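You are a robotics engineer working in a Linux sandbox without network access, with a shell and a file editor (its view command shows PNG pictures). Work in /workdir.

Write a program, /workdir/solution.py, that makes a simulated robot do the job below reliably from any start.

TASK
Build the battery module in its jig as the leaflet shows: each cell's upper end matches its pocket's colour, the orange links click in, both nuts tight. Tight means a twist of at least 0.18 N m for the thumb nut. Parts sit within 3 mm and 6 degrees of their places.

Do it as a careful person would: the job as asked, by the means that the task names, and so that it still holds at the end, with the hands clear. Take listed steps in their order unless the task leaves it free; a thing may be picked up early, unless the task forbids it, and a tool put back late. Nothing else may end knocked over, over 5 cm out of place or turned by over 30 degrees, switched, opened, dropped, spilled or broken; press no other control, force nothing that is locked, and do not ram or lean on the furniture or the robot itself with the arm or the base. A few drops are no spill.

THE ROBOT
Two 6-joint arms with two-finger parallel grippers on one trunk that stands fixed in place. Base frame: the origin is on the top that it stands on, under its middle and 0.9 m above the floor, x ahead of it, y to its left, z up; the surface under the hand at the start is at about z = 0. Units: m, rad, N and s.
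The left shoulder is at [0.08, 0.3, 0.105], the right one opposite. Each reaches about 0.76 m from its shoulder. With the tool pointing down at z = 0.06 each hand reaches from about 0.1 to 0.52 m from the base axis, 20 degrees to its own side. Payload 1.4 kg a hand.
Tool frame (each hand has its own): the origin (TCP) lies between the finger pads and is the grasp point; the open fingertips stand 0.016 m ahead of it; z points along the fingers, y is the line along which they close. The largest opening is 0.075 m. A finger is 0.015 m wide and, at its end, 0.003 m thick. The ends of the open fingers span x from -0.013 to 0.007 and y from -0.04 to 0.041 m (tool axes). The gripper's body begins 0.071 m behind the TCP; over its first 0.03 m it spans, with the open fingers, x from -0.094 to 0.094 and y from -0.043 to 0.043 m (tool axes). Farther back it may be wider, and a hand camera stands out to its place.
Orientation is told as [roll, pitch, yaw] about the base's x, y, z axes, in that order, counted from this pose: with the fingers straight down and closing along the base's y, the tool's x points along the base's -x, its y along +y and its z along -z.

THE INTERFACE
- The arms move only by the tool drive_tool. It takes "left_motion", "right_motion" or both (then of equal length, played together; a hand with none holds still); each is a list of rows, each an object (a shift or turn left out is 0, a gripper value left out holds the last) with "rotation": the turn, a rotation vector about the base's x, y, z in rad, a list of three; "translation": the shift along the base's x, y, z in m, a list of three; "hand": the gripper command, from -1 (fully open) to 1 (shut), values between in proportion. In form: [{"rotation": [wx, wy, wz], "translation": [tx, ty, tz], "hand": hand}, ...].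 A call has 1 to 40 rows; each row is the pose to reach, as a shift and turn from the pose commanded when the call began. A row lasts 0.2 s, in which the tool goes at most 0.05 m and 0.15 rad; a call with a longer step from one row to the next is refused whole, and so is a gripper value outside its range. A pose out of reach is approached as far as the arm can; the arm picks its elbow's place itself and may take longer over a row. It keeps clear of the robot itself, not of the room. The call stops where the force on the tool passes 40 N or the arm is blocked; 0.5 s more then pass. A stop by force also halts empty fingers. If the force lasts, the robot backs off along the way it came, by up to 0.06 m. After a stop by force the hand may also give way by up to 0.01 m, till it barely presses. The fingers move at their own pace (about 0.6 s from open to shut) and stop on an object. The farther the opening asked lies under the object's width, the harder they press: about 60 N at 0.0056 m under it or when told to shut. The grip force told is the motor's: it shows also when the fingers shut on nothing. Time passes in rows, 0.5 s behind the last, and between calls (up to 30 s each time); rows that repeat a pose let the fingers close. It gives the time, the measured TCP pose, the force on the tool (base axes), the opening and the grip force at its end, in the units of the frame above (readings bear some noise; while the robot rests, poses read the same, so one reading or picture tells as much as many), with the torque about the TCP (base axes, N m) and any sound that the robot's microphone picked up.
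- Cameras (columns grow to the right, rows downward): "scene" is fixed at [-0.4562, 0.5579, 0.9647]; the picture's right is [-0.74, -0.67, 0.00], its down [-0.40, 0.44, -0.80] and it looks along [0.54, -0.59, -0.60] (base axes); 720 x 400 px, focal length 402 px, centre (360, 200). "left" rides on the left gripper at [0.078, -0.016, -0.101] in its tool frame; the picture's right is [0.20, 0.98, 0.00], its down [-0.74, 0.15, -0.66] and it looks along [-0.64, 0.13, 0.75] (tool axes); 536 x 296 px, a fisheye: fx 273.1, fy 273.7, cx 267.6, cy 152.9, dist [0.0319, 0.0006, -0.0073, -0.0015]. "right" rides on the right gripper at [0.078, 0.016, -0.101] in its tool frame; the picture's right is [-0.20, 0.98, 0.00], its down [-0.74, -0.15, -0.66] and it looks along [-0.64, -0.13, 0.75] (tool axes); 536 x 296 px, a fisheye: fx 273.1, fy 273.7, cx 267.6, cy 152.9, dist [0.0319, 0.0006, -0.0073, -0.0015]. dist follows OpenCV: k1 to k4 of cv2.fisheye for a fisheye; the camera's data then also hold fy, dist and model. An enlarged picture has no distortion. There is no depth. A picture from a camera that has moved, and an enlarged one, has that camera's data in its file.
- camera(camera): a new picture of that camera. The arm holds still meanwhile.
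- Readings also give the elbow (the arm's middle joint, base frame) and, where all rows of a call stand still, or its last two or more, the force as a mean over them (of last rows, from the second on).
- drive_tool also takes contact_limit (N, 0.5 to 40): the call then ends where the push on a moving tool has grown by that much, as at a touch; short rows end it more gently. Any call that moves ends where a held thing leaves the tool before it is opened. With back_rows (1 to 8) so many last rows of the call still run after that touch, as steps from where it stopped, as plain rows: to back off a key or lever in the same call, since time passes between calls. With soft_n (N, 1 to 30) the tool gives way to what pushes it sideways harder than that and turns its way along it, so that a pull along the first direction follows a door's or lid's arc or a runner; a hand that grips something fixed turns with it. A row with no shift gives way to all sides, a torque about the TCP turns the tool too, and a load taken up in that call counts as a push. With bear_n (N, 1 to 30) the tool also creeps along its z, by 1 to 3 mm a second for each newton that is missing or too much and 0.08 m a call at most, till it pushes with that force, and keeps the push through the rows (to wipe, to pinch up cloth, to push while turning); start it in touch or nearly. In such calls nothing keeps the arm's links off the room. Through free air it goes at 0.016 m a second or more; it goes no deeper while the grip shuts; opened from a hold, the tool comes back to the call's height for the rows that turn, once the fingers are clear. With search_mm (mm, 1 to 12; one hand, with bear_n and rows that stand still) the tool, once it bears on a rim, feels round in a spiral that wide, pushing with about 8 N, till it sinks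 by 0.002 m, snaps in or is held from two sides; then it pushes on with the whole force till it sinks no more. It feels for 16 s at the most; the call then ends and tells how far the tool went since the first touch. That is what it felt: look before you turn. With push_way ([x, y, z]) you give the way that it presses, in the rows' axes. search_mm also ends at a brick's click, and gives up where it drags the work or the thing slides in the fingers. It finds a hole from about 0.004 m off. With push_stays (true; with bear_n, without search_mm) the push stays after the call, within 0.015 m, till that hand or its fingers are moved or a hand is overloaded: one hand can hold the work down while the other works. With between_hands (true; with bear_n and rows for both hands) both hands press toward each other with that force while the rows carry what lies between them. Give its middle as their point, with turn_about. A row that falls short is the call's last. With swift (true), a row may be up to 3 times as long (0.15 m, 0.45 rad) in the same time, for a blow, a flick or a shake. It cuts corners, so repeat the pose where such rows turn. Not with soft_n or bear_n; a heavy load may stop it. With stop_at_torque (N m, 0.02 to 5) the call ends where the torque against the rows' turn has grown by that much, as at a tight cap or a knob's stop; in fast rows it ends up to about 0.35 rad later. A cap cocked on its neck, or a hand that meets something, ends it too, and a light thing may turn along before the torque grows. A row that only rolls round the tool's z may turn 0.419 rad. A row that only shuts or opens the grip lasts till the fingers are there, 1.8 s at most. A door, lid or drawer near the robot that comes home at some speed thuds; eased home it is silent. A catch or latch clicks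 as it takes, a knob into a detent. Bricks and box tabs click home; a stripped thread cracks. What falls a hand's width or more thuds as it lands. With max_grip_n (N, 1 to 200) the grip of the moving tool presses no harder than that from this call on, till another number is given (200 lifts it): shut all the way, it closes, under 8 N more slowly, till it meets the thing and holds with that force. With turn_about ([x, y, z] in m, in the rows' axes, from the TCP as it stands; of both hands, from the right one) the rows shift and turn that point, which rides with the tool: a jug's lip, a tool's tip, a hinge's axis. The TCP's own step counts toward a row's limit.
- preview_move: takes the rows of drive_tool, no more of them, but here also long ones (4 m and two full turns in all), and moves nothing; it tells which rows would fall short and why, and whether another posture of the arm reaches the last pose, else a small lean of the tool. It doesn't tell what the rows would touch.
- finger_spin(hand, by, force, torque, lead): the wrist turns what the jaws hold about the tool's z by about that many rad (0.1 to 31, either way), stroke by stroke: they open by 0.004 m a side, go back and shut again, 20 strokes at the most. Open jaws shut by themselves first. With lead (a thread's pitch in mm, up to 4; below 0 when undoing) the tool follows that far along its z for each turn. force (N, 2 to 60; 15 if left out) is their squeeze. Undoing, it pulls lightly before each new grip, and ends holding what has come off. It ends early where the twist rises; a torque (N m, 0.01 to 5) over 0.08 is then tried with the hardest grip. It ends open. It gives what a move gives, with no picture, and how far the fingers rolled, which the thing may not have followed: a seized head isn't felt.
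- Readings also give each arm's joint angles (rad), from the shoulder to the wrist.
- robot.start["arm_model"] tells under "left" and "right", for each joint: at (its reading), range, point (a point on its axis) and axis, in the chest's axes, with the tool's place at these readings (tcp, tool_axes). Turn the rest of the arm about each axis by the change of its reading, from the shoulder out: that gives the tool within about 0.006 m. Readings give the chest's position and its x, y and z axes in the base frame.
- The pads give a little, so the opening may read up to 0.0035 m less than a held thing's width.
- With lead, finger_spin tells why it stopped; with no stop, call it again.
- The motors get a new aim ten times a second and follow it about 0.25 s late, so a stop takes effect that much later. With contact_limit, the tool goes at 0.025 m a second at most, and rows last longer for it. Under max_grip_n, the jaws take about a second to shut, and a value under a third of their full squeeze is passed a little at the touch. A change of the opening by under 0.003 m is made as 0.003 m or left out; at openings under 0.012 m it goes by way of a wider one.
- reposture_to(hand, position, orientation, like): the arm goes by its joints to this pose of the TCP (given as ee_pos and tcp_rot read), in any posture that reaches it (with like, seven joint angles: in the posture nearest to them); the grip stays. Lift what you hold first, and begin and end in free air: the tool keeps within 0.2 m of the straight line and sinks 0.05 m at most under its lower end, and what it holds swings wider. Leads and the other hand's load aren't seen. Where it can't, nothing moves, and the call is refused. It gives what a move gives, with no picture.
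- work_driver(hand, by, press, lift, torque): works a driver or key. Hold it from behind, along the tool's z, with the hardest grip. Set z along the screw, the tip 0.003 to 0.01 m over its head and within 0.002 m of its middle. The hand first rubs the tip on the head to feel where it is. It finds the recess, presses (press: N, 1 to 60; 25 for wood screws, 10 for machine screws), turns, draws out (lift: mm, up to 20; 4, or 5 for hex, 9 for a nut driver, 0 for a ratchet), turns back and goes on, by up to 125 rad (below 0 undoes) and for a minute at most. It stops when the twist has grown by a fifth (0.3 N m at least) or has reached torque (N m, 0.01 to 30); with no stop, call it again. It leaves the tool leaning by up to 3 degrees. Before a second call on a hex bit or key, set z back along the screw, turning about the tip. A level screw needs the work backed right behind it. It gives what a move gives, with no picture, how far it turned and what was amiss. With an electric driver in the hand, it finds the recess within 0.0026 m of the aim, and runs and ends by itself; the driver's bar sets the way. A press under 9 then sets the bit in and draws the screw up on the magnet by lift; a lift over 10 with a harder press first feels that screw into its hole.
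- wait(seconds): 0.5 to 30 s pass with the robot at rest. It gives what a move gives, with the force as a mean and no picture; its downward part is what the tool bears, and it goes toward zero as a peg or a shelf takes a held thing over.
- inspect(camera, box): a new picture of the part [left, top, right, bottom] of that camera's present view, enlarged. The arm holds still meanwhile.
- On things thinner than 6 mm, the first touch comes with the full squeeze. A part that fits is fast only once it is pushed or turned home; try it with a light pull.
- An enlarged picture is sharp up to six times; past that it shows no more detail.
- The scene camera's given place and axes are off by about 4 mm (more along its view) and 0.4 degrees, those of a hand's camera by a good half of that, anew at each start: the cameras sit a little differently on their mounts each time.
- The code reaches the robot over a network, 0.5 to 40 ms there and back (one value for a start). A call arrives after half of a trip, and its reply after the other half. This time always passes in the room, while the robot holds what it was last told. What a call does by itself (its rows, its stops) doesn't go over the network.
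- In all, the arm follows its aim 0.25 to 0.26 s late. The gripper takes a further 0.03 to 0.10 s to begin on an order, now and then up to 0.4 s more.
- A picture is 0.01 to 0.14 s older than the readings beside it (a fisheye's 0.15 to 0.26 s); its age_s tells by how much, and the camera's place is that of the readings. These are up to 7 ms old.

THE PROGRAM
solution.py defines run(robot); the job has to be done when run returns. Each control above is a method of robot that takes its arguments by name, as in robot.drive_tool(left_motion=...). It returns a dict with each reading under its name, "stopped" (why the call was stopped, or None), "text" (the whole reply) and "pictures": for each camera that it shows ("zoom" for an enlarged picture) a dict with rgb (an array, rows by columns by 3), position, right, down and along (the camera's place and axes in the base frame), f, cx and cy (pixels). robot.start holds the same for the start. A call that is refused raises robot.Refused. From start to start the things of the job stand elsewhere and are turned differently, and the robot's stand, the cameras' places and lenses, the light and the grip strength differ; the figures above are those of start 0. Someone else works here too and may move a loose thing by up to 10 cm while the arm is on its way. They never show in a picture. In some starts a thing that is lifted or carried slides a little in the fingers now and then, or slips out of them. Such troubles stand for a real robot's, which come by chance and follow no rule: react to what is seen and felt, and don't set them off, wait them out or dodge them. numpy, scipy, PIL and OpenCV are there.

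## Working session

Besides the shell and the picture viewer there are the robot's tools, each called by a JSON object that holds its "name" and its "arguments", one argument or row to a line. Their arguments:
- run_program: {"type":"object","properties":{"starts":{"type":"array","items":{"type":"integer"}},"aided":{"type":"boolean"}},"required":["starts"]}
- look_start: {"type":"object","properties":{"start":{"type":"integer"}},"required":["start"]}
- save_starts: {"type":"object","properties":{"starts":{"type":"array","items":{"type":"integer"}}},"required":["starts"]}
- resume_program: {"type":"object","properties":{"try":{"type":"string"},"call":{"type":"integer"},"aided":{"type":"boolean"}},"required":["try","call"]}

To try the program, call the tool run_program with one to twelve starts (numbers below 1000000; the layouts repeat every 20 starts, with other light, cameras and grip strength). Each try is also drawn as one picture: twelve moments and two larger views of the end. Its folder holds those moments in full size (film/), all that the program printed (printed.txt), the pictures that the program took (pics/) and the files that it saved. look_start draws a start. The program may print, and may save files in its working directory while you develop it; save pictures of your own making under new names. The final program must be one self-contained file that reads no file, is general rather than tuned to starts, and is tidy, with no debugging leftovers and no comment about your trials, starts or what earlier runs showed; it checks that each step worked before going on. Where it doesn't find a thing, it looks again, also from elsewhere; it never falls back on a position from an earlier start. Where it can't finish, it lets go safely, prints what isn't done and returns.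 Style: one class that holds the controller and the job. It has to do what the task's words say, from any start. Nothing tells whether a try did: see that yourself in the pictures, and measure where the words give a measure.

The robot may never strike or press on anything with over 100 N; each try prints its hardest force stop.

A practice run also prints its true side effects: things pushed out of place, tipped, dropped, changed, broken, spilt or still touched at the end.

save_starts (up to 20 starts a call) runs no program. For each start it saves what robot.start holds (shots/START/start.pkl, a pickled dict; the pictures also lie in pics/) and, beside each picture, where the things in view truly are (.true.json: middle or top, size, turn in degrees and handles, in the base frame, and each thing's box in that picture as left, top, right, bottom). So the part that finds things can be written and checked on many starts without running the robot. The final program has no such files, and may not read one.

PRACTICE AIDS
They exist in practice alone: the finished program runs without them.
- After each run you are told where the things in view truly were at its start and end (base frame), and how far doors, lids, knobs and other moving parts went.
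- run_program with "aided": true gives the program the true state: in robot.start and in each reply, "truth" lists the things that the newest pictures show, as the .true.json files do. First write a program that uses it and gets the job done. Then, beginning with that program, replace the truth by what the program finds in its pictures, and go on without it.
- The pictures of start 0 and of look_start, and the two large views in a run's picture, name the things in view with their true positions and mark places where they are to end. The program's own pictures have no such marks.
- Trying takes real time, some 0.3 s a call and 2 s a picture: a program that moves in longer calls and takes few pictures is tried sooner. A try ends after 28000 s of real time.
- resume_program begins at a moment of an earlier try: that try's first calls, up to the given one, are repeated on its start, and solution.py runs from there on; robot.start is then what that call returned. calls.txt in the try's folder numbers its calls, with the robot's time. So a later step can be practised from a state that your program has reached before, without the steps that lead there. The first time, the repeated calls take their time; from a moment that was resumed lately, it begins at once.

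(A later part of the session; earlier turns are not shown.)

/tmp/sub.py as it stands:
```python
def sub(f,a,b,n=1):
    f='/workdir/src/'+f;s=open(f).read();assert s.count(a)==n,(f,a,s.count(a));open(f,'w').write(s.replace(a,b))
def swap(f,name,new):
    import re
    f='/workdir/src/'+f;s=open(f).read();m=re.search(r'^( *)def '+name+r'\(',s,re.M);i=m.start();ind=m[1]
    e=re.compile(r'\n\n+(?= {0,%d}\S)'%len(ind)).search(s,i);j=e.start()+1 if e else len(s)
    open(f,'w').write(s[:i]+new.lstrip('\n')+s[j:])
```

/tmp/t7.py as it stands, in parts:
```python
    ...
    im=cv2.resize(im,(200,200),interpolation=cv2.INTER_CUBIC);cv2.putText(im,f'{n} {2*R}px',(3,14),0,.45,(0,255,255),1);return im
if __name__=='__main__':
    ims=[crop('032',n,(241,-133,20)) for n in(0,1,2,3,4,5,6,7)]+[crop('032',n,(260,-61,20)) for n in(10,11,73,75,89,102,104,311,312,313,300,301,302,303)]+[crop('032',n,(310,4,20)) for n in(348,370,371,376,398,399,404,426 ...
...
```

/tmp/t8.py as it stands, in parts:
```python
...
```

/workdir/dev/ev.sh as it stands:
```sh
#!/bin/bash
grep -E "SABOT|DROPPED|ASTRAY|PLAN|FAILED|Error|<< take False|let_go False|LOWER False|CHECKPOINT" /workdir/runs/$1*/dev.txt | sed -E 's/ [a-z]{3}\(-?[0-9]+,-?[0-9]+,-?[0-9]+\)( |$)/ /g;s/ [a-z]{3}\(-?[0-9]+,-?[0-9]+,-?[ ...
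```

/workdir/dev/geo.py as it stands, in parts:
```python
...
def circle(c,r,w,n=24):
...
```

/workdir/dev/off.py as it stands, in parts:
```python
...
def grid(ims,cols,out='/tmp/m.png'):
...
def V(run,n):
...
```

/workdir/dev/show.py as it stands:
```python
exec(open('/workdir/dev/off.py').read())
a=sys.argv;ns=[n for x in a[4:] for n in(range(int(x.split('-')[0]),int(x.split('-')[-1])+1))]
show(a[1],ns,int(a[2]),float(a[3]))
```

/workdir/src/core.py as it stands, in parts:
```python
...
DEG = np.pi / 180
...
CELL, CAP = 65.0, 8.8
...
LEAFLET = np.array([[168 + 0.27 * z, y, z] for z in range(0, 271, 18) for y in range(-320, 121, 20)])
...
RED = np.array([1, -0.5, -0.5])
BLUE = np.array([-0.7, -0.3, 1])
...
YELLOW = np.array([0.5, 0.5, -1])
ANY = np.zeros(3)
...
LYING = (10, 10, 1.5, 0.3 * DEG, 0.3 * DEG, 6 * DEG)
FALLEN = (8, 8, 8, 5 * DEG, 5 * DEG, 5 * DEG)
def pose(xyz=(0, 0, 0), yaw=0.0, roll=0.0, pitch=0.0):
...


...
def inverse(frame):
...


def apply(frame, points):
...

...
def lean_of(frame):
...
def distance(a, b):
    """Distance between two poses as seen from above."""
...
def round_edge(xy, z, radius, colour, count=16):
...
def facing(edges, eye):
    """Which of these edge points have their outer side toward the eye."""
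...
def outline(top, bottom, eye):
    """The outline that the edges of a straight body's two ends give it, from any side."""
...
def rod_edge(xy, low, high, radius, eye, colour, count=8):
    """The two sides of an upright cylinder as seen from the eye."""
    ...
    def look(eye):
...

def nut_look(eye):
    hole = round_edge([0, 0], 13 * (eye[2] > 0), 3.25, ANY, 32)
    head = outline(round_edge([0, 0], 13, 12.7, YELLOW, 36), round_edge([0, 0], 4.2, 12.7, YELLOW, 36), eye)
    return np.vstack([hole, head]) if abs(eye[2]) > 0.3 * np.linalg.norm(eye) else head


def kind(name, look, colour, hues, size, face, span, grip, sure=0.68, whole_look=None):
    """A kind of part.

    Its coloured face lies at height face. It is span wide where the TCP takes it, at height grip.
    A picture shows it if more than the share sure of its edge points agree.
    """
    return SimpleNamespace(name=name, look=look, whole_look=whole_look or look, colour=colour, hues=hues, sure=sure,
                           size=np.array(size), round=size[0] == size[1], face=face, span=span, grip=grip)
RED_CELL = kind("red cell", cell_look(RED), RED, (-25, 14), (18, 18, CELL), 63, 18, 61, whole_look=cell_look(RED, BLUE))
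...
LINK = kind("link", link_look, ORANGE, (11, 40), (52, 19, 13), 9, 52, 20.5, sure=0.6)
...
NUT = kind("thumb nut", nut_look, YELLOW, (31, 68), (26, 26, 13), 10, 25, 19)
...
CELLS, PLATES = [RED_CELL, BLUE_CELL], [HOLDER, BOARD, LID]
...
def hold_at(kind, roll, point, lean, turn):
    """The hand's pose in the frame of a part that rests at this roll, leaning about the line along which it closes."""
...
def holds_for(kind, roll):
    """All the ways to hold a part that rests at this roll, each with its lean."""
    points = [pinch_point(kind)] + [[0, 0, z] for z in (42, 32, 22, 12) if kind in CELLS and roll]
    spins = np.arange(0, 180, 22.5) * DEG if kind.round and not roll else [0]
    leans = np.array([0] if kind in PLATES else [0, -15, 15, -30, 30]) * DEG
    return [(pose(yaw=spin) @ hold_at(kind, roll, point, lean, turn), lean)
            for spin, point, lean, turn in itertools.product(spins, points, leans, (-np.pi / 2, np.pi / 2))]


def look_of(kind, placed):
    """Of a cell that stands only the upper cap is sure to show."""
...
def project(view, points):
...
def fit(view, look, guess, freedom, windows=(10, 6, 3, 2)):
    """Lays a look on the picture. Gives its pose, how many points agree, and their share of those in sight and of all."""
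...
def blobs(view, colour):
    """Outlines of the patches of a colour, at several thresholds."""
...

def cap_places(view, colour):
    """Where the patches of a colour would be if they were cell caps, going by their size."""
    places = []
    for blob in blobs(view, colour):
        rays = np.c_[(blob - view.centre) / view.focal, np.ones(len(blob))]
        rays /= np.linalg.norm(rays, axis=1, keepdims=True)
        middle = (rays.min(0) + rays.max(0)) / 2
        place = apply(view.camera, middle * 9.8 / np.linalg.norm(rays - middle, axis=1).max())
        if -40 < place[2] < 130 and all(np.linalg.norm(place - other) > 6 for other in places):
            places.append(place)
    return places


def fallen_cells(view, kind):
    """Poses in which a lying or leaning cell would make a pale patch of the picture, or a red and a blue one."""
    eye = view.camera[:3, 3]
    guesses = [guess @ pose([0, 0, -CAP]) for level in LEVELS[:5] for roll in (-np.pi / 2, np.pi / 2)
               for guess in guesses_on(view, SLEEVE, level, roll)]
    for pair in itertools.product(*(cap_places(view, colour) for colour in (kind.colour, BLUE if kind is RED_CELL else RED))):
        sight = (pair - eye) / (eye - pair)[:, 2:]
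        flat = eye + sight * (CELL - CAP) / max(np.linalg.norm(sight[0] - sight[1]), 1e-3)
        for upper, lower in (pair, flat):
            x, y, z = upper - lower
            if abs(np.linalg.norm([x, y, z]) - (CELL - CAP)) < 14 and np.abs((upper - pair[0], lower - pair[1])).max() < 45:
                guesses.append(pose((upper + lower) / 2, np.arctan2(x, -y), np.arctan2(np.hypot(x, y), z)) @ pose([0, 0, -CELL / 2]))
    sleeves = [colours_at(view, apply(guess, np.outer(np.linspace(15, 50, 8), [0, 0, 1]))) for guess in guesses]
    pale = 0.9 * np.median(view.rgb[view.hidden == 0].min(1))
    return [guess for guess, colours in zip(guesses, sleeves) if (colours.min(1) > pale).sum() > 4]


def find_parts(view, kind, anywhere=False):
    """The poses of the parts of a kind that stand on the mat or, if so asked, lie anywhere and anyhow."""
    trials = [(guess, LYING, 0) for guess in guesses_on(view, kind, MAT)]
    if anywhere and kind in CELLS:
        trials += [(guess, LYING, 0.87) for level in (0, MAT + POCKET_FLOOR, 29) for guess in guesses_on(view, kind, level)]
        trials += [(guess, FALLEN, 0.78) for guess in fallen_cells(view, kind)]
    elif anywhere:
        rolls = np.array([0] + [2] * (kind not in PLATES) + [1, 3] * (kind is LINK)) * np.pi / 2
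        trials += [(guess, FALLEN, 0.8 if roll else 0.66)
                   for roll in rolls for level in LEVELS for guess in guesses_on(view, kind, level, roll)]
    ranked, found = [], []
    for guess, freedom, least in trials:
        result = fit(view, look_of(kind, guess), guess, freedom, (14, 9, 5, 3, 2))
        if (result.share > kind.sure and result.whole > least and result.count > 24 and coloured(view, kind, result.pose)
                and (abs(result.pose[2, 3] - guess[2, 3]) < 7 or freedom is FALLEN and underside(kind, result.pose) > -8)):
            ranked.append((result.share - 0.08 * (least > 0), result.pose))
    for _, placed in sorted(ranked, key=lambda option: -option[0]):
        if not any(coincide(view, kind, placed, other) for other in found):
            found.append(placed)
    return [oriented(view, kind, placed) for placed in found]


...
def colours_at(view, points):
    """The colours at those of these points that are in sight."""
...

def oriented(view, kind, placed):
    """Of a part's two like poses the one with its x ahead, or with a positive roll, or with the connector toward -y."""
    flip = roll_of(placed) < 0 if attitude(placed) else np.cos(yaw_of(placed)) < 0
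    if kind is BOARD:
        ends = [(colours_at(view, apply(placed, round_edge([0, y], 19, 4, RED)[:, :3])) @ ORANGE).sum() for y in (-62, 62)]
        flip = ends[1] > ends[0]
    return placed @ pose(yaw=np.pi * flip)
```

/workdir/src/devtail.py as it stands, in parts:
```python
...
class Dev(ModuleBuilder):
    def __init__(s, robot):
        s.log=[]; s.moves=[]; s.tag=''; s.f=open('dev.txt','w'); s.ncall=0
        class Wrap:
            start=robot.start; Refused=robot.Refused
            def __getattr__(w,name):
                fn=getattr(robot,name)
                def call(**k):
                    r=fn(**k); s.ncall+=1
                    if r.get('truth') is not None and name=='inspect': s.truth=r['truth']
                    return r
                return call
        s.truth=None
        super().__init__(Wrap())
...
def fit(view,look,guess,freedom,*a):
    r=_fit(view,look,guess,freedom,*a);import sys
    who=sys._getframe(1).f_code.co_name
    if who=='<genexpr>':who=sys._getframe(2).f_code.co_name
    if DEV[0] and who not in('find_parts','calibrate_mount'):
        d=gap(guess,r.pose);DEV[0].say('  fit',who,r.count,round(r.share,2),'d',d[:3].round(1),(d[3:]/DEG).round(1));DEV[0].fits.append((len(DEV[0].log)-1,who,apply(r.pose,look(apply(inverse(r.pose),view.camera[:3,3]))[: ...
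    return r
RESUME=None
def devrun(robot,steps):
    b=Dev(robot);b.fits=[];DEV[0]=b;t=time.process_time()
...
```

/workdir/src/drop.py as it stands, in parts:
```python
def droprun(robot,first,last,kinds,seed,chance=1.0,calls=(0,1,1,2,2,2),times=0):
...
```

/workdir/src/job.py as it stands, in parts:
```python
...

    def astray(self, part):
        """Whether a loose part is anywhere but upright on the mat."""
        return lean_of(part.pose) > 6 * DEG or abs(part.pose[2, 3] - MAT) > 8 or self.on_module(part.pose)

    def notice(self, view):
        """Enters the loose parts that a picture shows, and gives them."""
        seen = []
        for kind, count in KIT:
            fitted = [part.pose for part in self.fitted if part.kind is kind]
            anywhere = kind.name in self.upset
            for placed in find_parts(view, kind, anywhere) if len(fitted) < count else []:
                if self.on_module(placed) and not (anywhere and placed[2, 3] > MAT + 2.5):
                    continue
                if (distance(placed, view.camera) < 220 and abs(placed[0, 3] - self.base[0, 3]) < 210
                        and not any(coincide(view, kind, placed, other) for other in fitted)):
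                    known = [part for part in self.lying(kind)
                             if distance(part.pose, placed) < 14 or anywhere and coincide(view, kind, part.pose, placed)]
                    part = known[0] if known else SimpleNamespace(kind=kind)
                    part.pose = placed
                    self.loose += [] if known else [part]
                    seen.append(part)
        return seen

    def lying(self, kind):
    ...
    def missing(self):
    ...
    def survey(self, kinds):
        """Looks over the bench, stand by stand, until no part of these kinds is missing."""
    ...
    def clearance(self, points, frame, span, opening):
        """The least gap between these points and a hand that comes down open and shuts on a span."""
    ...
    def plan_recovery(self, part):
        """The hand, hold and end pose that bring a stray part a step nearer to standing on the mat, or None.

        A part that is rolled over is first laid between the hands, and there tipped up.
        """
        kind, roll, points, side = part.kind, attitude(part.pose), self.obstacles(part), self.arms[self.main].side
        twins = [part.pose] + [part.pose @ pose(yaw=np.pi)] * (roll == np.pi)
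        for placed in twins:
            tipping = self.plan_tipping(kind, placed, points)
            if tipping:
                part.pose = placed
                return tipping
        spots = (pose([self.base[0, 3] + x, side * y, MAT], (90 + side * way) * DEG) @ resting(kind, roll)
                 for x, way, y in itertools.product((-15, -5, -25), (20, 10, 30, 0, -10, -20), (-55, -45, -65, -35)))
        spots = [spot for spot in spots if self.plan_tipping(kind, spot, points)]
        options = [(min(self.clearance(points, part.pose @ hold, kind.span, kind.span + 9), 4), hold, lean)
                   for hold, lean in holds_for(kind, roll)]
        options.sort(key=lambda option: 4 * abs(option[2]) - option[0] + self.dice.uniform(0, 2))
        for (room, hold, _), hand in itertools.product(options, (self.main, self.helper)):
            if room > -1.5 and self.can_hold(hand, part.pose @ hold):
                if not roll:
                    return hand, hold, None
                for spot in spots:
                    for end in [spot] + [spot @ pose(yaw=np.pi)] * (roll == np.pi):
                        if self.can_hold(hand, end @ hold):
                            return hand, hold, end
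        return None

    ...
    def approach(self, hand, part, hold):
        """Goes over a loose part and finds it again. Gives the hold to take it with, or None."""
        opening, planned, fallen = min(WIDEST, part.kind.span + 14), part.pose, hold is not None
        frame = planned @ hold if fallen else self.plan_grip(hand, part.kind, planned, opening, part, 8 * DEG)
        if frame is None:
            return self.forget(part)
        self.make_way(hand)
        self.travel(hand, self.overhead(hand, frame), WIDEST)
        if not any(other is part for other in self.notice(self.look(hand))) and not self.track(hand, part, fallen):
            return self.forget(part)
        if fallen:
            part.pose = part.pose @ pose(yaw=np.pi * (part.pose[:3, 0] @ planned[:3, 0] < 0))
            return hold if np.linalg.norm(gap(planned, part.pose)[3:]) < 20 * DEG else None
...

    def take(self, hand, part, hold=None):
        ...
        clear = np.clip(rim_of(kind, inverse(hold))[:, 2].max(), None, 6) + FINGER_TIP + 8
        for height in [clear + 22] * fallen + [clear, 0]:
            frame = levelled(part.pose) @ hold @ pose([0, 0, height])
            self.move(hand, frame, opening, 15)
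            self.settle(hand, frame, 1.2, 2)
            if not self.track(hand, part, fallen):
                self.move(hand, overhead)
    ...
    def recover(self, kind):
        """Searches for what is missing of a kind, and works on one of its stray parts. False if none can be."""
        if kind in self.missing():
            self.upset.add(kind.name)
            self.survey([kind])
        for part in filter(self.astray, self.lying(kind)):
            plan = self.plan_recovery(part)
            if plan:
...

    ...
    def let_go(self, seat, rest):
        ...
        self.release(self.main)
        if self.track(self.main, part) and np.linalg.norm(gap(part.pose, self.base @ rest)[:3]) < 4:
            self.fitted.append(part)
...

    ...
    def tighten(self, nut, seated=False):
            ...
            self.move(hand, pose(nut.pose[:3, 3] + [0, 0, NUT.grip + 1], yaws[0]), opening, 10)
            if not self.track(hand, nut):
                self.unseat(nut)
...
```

View /tmp/m.png

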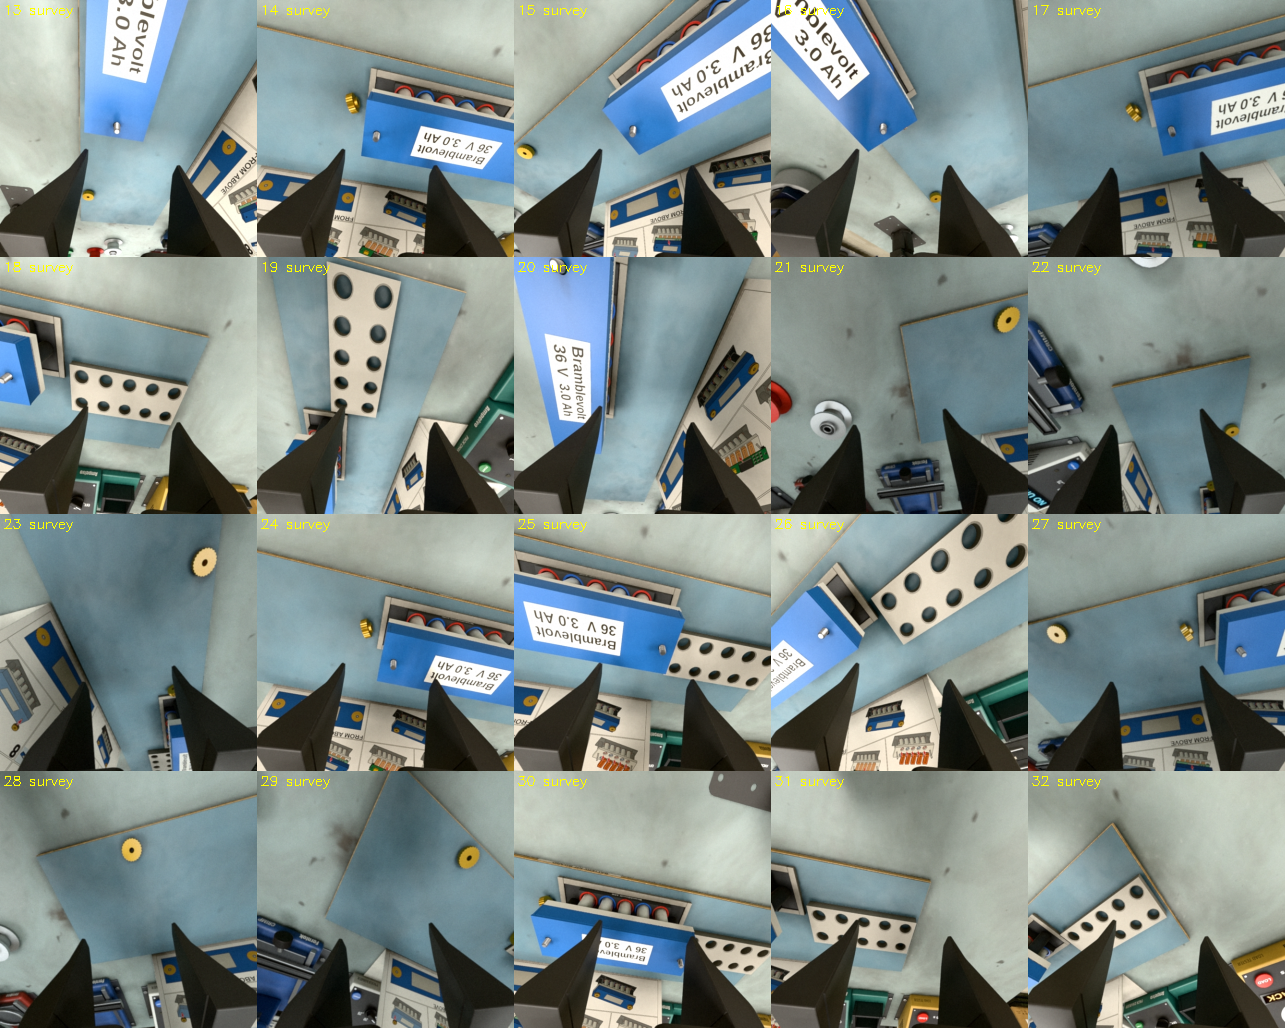

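```bash
cd /workdir/src; python3 - <<'E'
exec(open('/tmp/sub.py').read())
swap('core.py','nut_look','''
def nut_look(eye):
    above = eye[2] / np.linalg.norm(eye)
    edges = [outline(round_edge([0, 0], 13, 12.4, YELLOW, 36), round_edge([0, 0], 4.2, 12.6, YELLOW, 36), eye)]
    if abs(above) > 0.3:
        edges.append(round_edge([0, 0], 13 * (above > 0), 3.25, ANY, 32 if above > 0 else 16))
    if abs(above) < 0.6:
        edges.append(rod_edge([0, 0], 4.2, 13, 12.6, eye, YELLOW, 4))
    if above < 0.3:
        collar = round_edge([0, 0], 0, 6, ANY, 24)
        edges.append(collar[facing(collar, eye) | (above < 0)])
    return np.vstack(edges)
''')
swap('core.py','cap_places','''
def places_by_size(view, colour, radius):
    """Where the patches of a colour would be if they were round things of this radius."""
    places = []
    for blob in blobs(view, colour):
        rays = np.c_[(blob - view.centre) / view.focal, np.ones(len(blob))]
        rays /= np.linalg.norm(rays, axis=1, keepdims=True)
        middle = (rays.min(0) + rays.max(0)) / 2
        place = apply(view.camera, middle * radius / np.linalg.norm(rays - middle, axis=1).max())
        if -40 < place[2] < 130 and all(np.linalg.norm(place - other) > 6 for other in places):
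            places.append(place)
    return places
''')
sub('core.py','''    for pair in itertools.product(*(cap_places(view, colour) for colour in (kind.colour, BLUE if kind is RED_CELL else RED))):
''','''    caps = [places_by_size(view, colour, 9.8) for colour in (kind.colour, BLUE if kind is RED_CELL else RED)]
    for pair in itertools.product(*caps):
''')
sub('core.py','''    elif anywhere:
        rolls''','''    elif anywhere and kind is NUT:
        turns = [(0, 0), (0, np.pi)] + list(itertools.product(np.arange(8) * np.pi / 4, (np.pi / 2, 2.3)))
        trials += [(pose(place, yaw, roll) @ pose([0, 0, -8]), FALLEN, 0.72)
                   for place in places_by_size(view, YELLOW, 13.3) for yaw, roll in turns]
    elif anywhere:
        rolls''')
sub('core.py',"[0] + [2] * (kind not in PLATES) + [1, 3] * (kind is LINK)","[0, 1, 2, 3] if kind is LINK else [0]")
E
cat > /tmp/t9.py <<'E'
exec(open('/tmp/t7.py').read().split("if __name")[0])
def P(T): return np.r_[T[:3,3],Rotation.from_matrix(T[:3,:3]).as_euler('xyz')/DEG].round().astype(int)
def cropfit(run,n,xyz,Ts,r=24):
    v=V(run,n);v.rgb=v.raw.astype(np.float32);u=project(v,np.array([xyz]))[0];d=apply(v.inward,xyz)[2];R=r*v.focal/d;sc=100/R
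    M=np.array([[sc,0,100-u[0]*sc],[0,sc,100-u[1]*sc]]);im=cv2.warpAffine(v.raw[...,::-1].copy(),M,(200,200),flags=cv2.INTER_CUBIC)
    for T in Ts:
        for q in project(v,apply(T,nut_look(apply(inverse(T),v.camera[:3,3]))[:,:3])): cv2.circle(im,tuple(((q-u)*sc+100).round().astype(int).tolist()),1,(0,0,255),-1)
    cv2.putText(im,f'{n}',(3,14),0,.45,(0,255,255),1);return im
ims=[]
for ns,xyz in(((14,17,24,27,30,36,37,38),(268,-4,25)),((342,344,348,370,376,404),(310,4,22)),((3,4,73,75,89,102),None)):
    for n in ns:
        v=V('032',n);t=time.time();Ts=find_parts(v,NUT,True)
        print(n,round(time.time()-t,1),[(P(T).tolist(),round(fit(v,nut_look,T,FALLEN,(2,)).share,2)) for T in Ts])
        ims.append(cropfit('032',n,xyz or ((241,-133,20) if n<9 else (260,-63,20)),Ts,30))
grid(ims,7)
E
python3 /tmp/t9.py
```

```text
14 5.2 [([274, 13, 26, 89, 0, 30], 0.87), ([528, 2, -4, 88, 0, -91], 0.75)]
17 3.4 [([281, -2, 22, 120, -8, -169], 0.76), ([503, 6, 6, 132, -3, 93], 0.72)]
24 3.5 [([506, 6, 14, 88, 0, -90], 0.84), ([283, -4, 22, 89, 0, -149], 0.8), ([531, -200, -4, 88, 0, -134], 0.81)]
27 3.7 [([239, -183, 13, 0, 0, 0], 1.0), ([272, 13, 24, 89, 0, 27], 0.94), ([485, 14, 12, 0, 0, 0], 0.72)]
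30 3.0 []
36 2.0 [([239, -185, 12, 0, 0, 4], 0.9), ([525, -152, 3, 87, 0, -90], 0.9)]
37 1.5 []
38 1.0 []
342 4.4 [([522, 2, 0, 87, 0, -91], 0.84)]
344 1.3 [([316, 11, 28, 135, 5, -140], 0.87)]
348 2.6 [([590, -42, 29, 81, 0, 133], 0.91), ([590, 11, 44, 80, 0, 135], 0.9), ([312, 6, 2, 2, 2, 0], 0.87), ([564, 33, 73, 99, 0, -45], 0.71)]
370 1.4 []
376 3.1 [([641, -84, -8, 96, 0, -49], 1.0), ([588, -4, 39, 80, 0, 134], 0.91), ([591, -24, 32, 82, 0, 134], 0.88), ([504, -286, -34, 91, 0, 98], 0.85), ([313, 15, 12, 0, 0, -1], 0.71)]
404 2.7 [([312, -5, -11, 2, 3, 0], 0.81), ([504, -288, -33, 91, 0, 98], 0.88), ([587, 14, 48, 81, 0, 136], 0.88), ([600, -29, 35, 96, 1, -50], 0.75), ([604, -14, 38, 100, 0, -47], 0.7), ([602, 5, 43, 100, 0, -46], 0.79)]
3 2.6 [([241, -185, 13, 0, 0, 0], 0.99), ([241, -132, 2, 3, 0, 0], 0.97)]
4 2.4 [([242, -184, 12, 0, 0, 0], 0.97), ([241, -131, 2, 3, 1, 0], 1.0)]
73 4.3 [([273, 13, 24, 90, 0, 30], 0.96), ([259, -61, 11, 3, 1, 0], 0.97), ([702, 291, -26, 129, 1, 43], 0.93), ([654, 303, 20, 126, 3, 41], 0.9), ([686, 355, 6, 130, 0, 45], 0.84), ([477, 19, 30, 132, 0, -135], 0.77)]
75 3.3 [([272, 7, 31, 91, 0, 33], 0.97), ([262, -58, 0, 3, -1, 0], 0.93)]
89 3.9 [([259, -62, 12, 0, 0, 3], 0.87), ([273, 13, 22, 89, 0, 28], 0.88), ([485, 15, 12, 0, 0, 0], 0.68)]
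102 3.9 [([272, 13, 22, 89, 0, 30], 0.97), ([259, -61, 10, 2, 2, 0], 0.97), ([652, 304, 18, 126, 4, 40], 0.91), ([501, 98, 120, 129, 2, -92], 0.8), ([481, 22, 24, 132, 1, -136], 0.74), ([665, 296, 11, 91, 0, -45], 0.75)]
```

View /tmp/m.png

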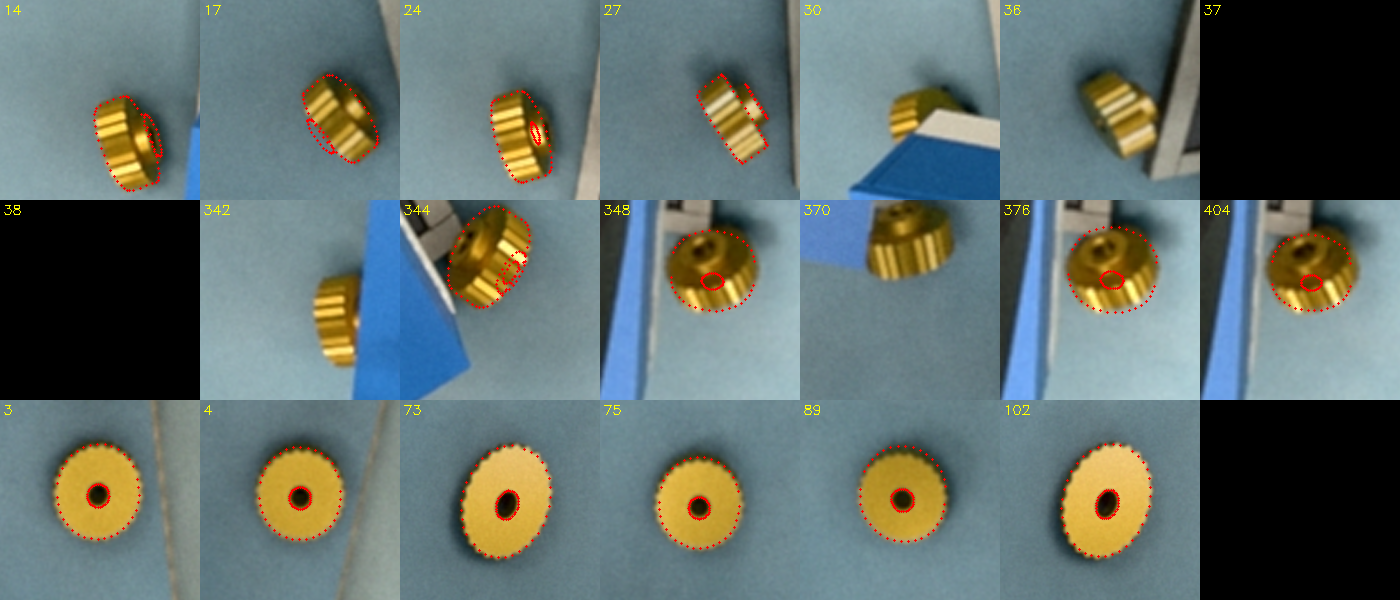

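```bash
cd /workdir/src; python3 - <<'E'
exec(open('/tmp/sub.py').read())
swap('core.py','nut_look','''
def nut_look(eye):
    above = eye[2] / np.linalg.norm(eye)
    top, bottom = round_edge([0, 0], 13, 12.4, YELLOW, 36), round_edge([0, 0], 4.2, 12.6, YELLOW, 36)
    edges = [top if above > 0.9 else outline(top, bottom, eye)]
    if abs(above) > 0.3:
        edges.append(round_edge([0, 0], 13 * (above > 0), 3.25, ANY, 32 if above > 0 else 16))
    if abs(above) < 0.6:
        edges.append(rod_edge([0, 0], 4.2, 13, 12.6, eye, YELLOW, 4))
    if above < 0.3:
        collar = round_edge([0, 0], 0, 6, ANY, 24)
        edges.append(collar[facing(collar, eye) | (above < 0)])
    return np.vstack(edges)
''')
sub('core.py','''        if -40 < place[2] < 130 and all(np.linalg.norm(place - other) > 6 for other in places):
''','''        if (-40 < place[2] < 130 and distance(pose(place), view.camera) < 250
                and all(np.linalg.norm(place - other) > 6 for other in places)):
''')
sub('core.py','''            ranked.append((result.share - 0.08 * (least > 0), result.pose))
''','''            if not (anywhere and kind is NUT) or hole_agrees(view, result.pose):
                ranked.append((result.share - 0.1 * (least > 0), result.pose))
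''')
sub('core.py','''def oriented(view''','''def hole_agrees(view, placed):
    """Whether the hole of a nut at this pose either shows dark or faces away from the camera."""
    eye = apply(inverse(placed), view.camera[:3, 3])
    hole, ring = (colours_at(view, apply(placed, round_edge([0, 0], 13 * (eye[2] > 0), radius, RED)[:, :3]))[:, 0]
                  for radius in (1.5, 4.7))
    return abs(eye[2]) < 0.3 * np.linalg.norm(eye) or min(len(hole), len(ring)) > 8 and hole.mean() < 0.75 * ring.mean()


def oriented(view''')
sub('job.py','''                if (distance(placed, view.camera) < 220 and abs(placed[0, 3] - self.base[0, 3]) < 210
''','''                if (distance(placed, view.camera) < 220 and self.in_work_area(placed)
''')
sub('job.py','''    def astray(self, part):''','''    def in_work_area(self, placed):
        """Whether a place is near the jig, and not among the leaflet's pictures of parts."""
        x, y, _ = apply(inverse(self.base), placed[:3, 3])
        return -210 < x < (LEAFLET[0, 0] - 8 if LEAFLET[0, 1] < y < LEAFLET[-1, 1] else 210)

    def astray(self, part):''')
swap('job.py','track','''
    def track(self, hand, part, *freedoms):
        """Looks whether a part is still about where it was, and sharpens its pose."""
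        view = self.look(hand)
        for freedom in freedoms:
            found = fit(view, look_of(part.kind, part.pose), part.pose, freedom)
            if found.share > part.kind.sure - 0.1 * (freedoms[0] is FALLEN):
                part.pose = found.pose
                return True
        return False
''')
sub('job.py','''        if not any(other is part for other in self.notice(self.look(hand))) and not self.track(hand, part, fallen):
''','''        seen = any(other is part for other in self.notice(self.look(hand)))
        if not seen and not self.track(hand, part, FALLEN if fallen else LYING):
''')
sub('job.py','''        for height in [clear + 22] * fallen + [clear, 0]:
''','''        freedoms = [LYING] * (not fallen) + [FALLEN] * (kind.name in self.upset)
        for height in [clear + 22] * fallen + [clear, 0]:
''')
sub('job.py','if not self.track(hand, part, fallen):','if not self.track(hand, part, *freedoms):')
sub('job.py','self.track(self.main, part) and','self.track(self.main, part, LYING) and')
sub('job.py','self.track(hand, nut):','self.track(hand, nut, LYING):')
sub('job.py','''        if kind in self.missing():
            self.upset.add(kind.name)
            self.survey([kind])
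        for part in filter(self.astray, self.lying(kind)):
''','''        if kind in self.missing() or any(map(self.astray, self.lying(kind))):
            self.upset.add(kind.name)
            self.survey([kind])
        for part in filter(self.astray, self.lying(kind)):
''')
sub('job.py','''        options = [(min(self.clearance(points, part.pose @ hold, kind.span, kind.span + 9), 4), hold, lean)
                   for hold, lean in holds_for(kind, roll)]
        options.sort(key=lambda option: 4 * abs(option[2]) - option[0] + self.dice.uniform(0, 2))
        for (room, hold, _), hand in''','''        options = [(min(self.clearance(points, part.pose @ hold, kind.span, kind.span + 9), 4), hold)
                   for hold in holds_for(kind, roll) if lean_of(part.pose @ hold) < 42 * DEG]
        options.sort(key=lambda option: 4 * lean_of(part.pose @ option[1]) - option[0] + self.dice.uniform(0, 2))
        for (room, hold), hand in''')
sub('core.py','''    """All the ways to hold a part that rests at this roll, each with its lean."""''','''    """All the ways to hold a part that rests at this roll."""''')
sub('core.py','''    return [(pose(yaw=spin) @ hold_at(kind, roll, point, lean, turn), lean)
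''','''    return [pose(yaw=spin) @ hold_at(kind, roll, point, lean, turn)
''')
E
python3 /tmp/t9.py; python3 /tmp/t8.py
```

```text
14 2.4 [([274, 13, 26, 89, 0, 30], 0.87)]
17 2.1 [([281, -2, 22, 120, -8, -169], 0.76)]
24 2.2 []
27 1.7 [([239, -183, 13, 0, 0, 0], 1.0), ([272, 13, 24, 89, 0, 27], 0.94)]
30 2.6 []
36 1.6 [([238, -184, 12, 0, 0, 0], 0.96)]
37 0.2 []
38 0.3 []
342 2.7 []
344 0.7 []
348 1.3 [([312, 6, 2, 2, 2, 0], 0.87)]
370 1.1 []
376 1.4 [([308, 23, 23, 95, 0, 40], 0.8)]
404 1.2 [([313, 10, 6, 3, 1, 0], 0.72)]
3 1.3 [([241, -185, 13, 0, 0, -2], 1.0), ([241, -137, 13, 0, 0, 1], 0.91)]
4 1.3 [([242, -185, 13, 0, 0, 3], 0.99), ([242, -136, 13, 0, 0, 0], 0.96)]
73 2.2 [([260, -62, 13, 0, 0, -3], 0.99), ([273, 13, 24, 90, 0, 30], 0.96)]
75 2.0 [([260, -64, 13, 0, 0, -2], 0.88)]
89 1.7 [([258, -61, 13, 0, 0, 0], 0.99), ([273, 13, 22, 89, 0, 28], 0.88)]
102 2.5 [([259, -62, 13, 0, 0, -3], 1.0)]
024_start1 6 far [245.65   3.55   1.     1.  ] 0.2 near [116.88  -0.1    0.96   0.95] 0.7
024_start4 15 far [243.57   3.88   0.98   1.  ] 1.3 near [116.21   0.18   0.98   0.98] 1.9
024_start6 6 far [241.62   4.29   1.     1.  ] 0.3 near [113.     0.56   0.96   0.97] 0.7
024_start7 16 far [243.36   4.07   0.99   1.  ] 0.8 near [127.61   1.47   0.98   0.98] 2.5
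025_start28 15 far [237.67   2.69   1.     1.  ] 0.7 near [114.57   0.37   0.98   0.97] 1.0
025_start31 15 far [242.04   4.55   0.98   0.94] 0.4 near [125.67   0.53   0.98   0.98] 1.3
025_start33 15 far [248.73   4.4    1.     1.  ] 0.7 near [130.9    1.38   0.98   0.99] 2.2
027_start114 15 far [238.55   5.88   0.9    0.91] 0.6 near [116.37   1.23   0.97   0.97] 2.5
027_start116 15 far [229.14   4.16   0.99   0.99] 0.5 near [115.4    0.16   0.96   0.97] 1.1
027_start118 15 far [230.61   4.29   0.99   1.  ] 0.4 near [112.86   1.37   0.98   0.98] 1.2
027_start119 15 far [243.24   5.2    1.     0.98] 0.2 near [126.19   1.75   0.98   0.98] 2.4
```

View /tmp/m.png

```text
The path /tmp/m.png does not exist. Please provide a valid path.
```

```bash
cd /workdir/src; python3 - <<'E'
exec(open('/tmp/sub.py').read())
sub('core.py','round_edge([0, 0], 13, 12.4, YELLOW, 36), round_edge([0, 0], 4.2, 12.6, YELLOW, 36)','(round_edge([0, 0], z, 12.6, YELLOW, 36) for z in (13, 4.2))')
sub('devtail.py','''                    r=fn(**k); s.ncall+=1
''','''                    s.own+=1
                    if s.own>CAP: raise KeyError('call cap')
                    r=fn(**k); s.ncall+=1
''')
sub('devtail.py',"s.ncall=0\n","s.ncall=0; s.own=0\n")
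sub('devtail.py',"RESUME=None\n","RESUME=None;CAP=1500\n")
sub('devtail.py',"    if DEV[0] and who not in('find_parts','calibrate_mount'):","    if DEV[0] and who not in('find_parts','calibrate_mount') and not(who=='gauge' and sys._getframe(1).f_code.co_name=='<genexpr>'):")
E
cat > x5.py <<'E'
RESUME='025_start31/ck_fit_lid.pkl';CAP=420
def run(robot): droprun(robot,'fit_nuts','fit_nuts',('thumb nut',),3,calls=(1,2,2),times=2)
E
./mk.sh job.py devtail.py drop.py x5.py
```

```text
(no output)
```

{"name": "resume_program", "arguments": {
  "try": "025_start31",
  "call": 687
}}

```text
start 31: the program ran to its end; ended at 1453 s after 394 calls; force stops 62, the hardest at 48 N; side effects: module lid is still touched; picture: runs/033_start31/film.png
truly, at the start (base frame, m): module cell middle [0.284, 0.401, 0.045], turned -90.0 degrees; module cell middle [0.284, 0.329, 0.045], turned -90.0 degrees; module cell middle [0.284, 0.365, 0.045], turned -90.0 degrees; module cell middle [0.284, 0.293, 0.045], turned -90.0 degrees; module cell middle [0.284, 0.257, 0.045], turned -90.0 degrees; module cell middle [0.328, 0.401, 0.045], turned -90.0 degrees; module cell middle [0.328, 0.329, 0.045], turned -90.0 degrees; module cell middle [0.328, 0.365, 0.045], turned -90.0 degrees; module cell middle [0.328, 0.293, 0.045], turned -90.0 degrees; module cell middle [0.328, 0.257, 0.045], turned -90.0 degrees; upper cell holder middle [0.356, 0.127, 0.018], turned -90.0 degrees; protection board middle [0.386, 0.329, 0.023], turned -90.0 degrees; module lid middle [0.382, -0.214, 0.026], turned -90.0 degrees; cell link middle [0.286, -0.132, 0.019], turned -90.0 degrees; cell link middle [0.286, -0.17, 0.019], turned -90.0 degrees; cell link middle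 [0.286, -0.208, 0.019], turned -90.0 degrees
truly, at the end (base frame, m): module cell middle [0.271, 0.154, 0.049], turned -88.0 degrees; module cell middle [0.271, 0.071, 0.049], turned -119.0 degrees; module cell middle [0.271, 0.099, 0.049], turned -44.0 degrees; module cell middle [0.238, 0.154, 0.049], turned -89.0 degrees; module cell middle [0.238, 0.071, 0.049], turned -114.0 degrees; module cell middle [0.271, 0.182, 0.049], turned -89.0 degrees; module cell middle [0.239, 0.182, 0.049], turned -91.0 degrees; module cell middle [0.271, 0.127, 0.049], turned -89.0 degrees; module cell middle [0.238, 0.127, 0.049], turned -89.0 degrees; module cell middle [0.238, 0.099, 0.049], turned 2.0 degrees; upper cell holder middle [0.255, 0.126, 0.08], turned -90.0 degrees; protection board middle [0.255, 0.126, 0.097], turned -90.0 degrees; module lid middle [0.255, 0.127, 0.1], turned -90.0 degrees; thumb nut middle [0.251, 0.015, 0.02], turned -156.0 degrees; thumb nut middle [0.224, -0.184, 0.019], turned -90.0 degrees; lower cell holder middle [0.255, 0.126, 0.068], turned -90.0 degrees
FAILED thumb nut 909 no thumb nut could be taken; FAILED thumb nut 1076 no thumb nut could be taken; RuntimeError: the first thumb nut does not show on its stud
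cpu 95 pics 112
```

```bash
cd /workdir; dev/ev.sh 033 170 | head -24; grep -c . runs/033*/dev.txt; grep -n -i "force" runs/033*/dev.txt | head -3 | cut -c1-300; python3 dev/show.py 033 5 0.48 13-22; cp /tmp/m.png /tmp/a.png
```

```text
[703 t916 p3] SABOTAGE thumb nut 0 7
[705 t920 p3] DROPPED {'thumb nut'} [ 241. -132.   93.]
[738 t968 p12] SABOTAGE thumb nut 4 12
[740 t973 p12] DROPPED {'thumb nut'} [272.  42. 181.]
[753 t994 p17] << take False
[765 t1011 p20] << take False
[775 t1024 p23] << take False
[785 t1038 p26] << take False
[795 t1052 p29] << take False
[807 t1068 p32] << take False
[817 t1083 p35] << take False
[827 t1096 p38] << take False
[837 t1110 p41] << take False
[849 t1126 p44] << take False
[859 t1139 p47] << take False
[869 t1154 p50] << take False
[879 t1167 p53] << take False
[889 t1180 p56] << take False
[899 t1194 p59] << take False
[909 t1208 p62] << take False
[909 t1208 p62] FAILED Traceback (most recent call last):
    raise RuntimeError(f"no {kind.name} could be taken")
RuntimeError: no thumb nut could be taken
[913 t1215 p62] CHECKPOINT 913
521
81:[747 t988 p15]     l 10 [262.4  32.8 130.8] [-2.2 -3.   0.1] slack [0. 0. 0.] [0. 0. 0.] F [0.1, 0.7, 0.9]  w 40.3 0.1  stopped in row 9 (left hand): the force on the tool passed its limit at 42 N (the readings are from after the stop); the commanded pose is now the measured one 
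83:[749 t990 p16]     l 9 [257.6  36.6 129.4] [-1.5 -2.5 -0.1] slack [0. 0. 0.] [0. 0. 0.] F [0.4, 0.6, 3.2]  w 40.9 0.6  stopped in row 7 (left hand): the force on the tool passed its limit at 47 N (the readings are from after the stop); the commanded pose is now the measured one 
95:[759 t1004 p18]     l 10 [261.7  18.6 133. ] [-5.8 -3.1 -1.2] slack [0. 0. 0.] [0. 0. 0.] F [0.3, -0.7, 3.3]  w 39.5 0.2  stopped in row 10 (left hand): the force on the tool passed its limit at 40 N (the readings are from after the stop); the commanded pose is now the measured one 
```

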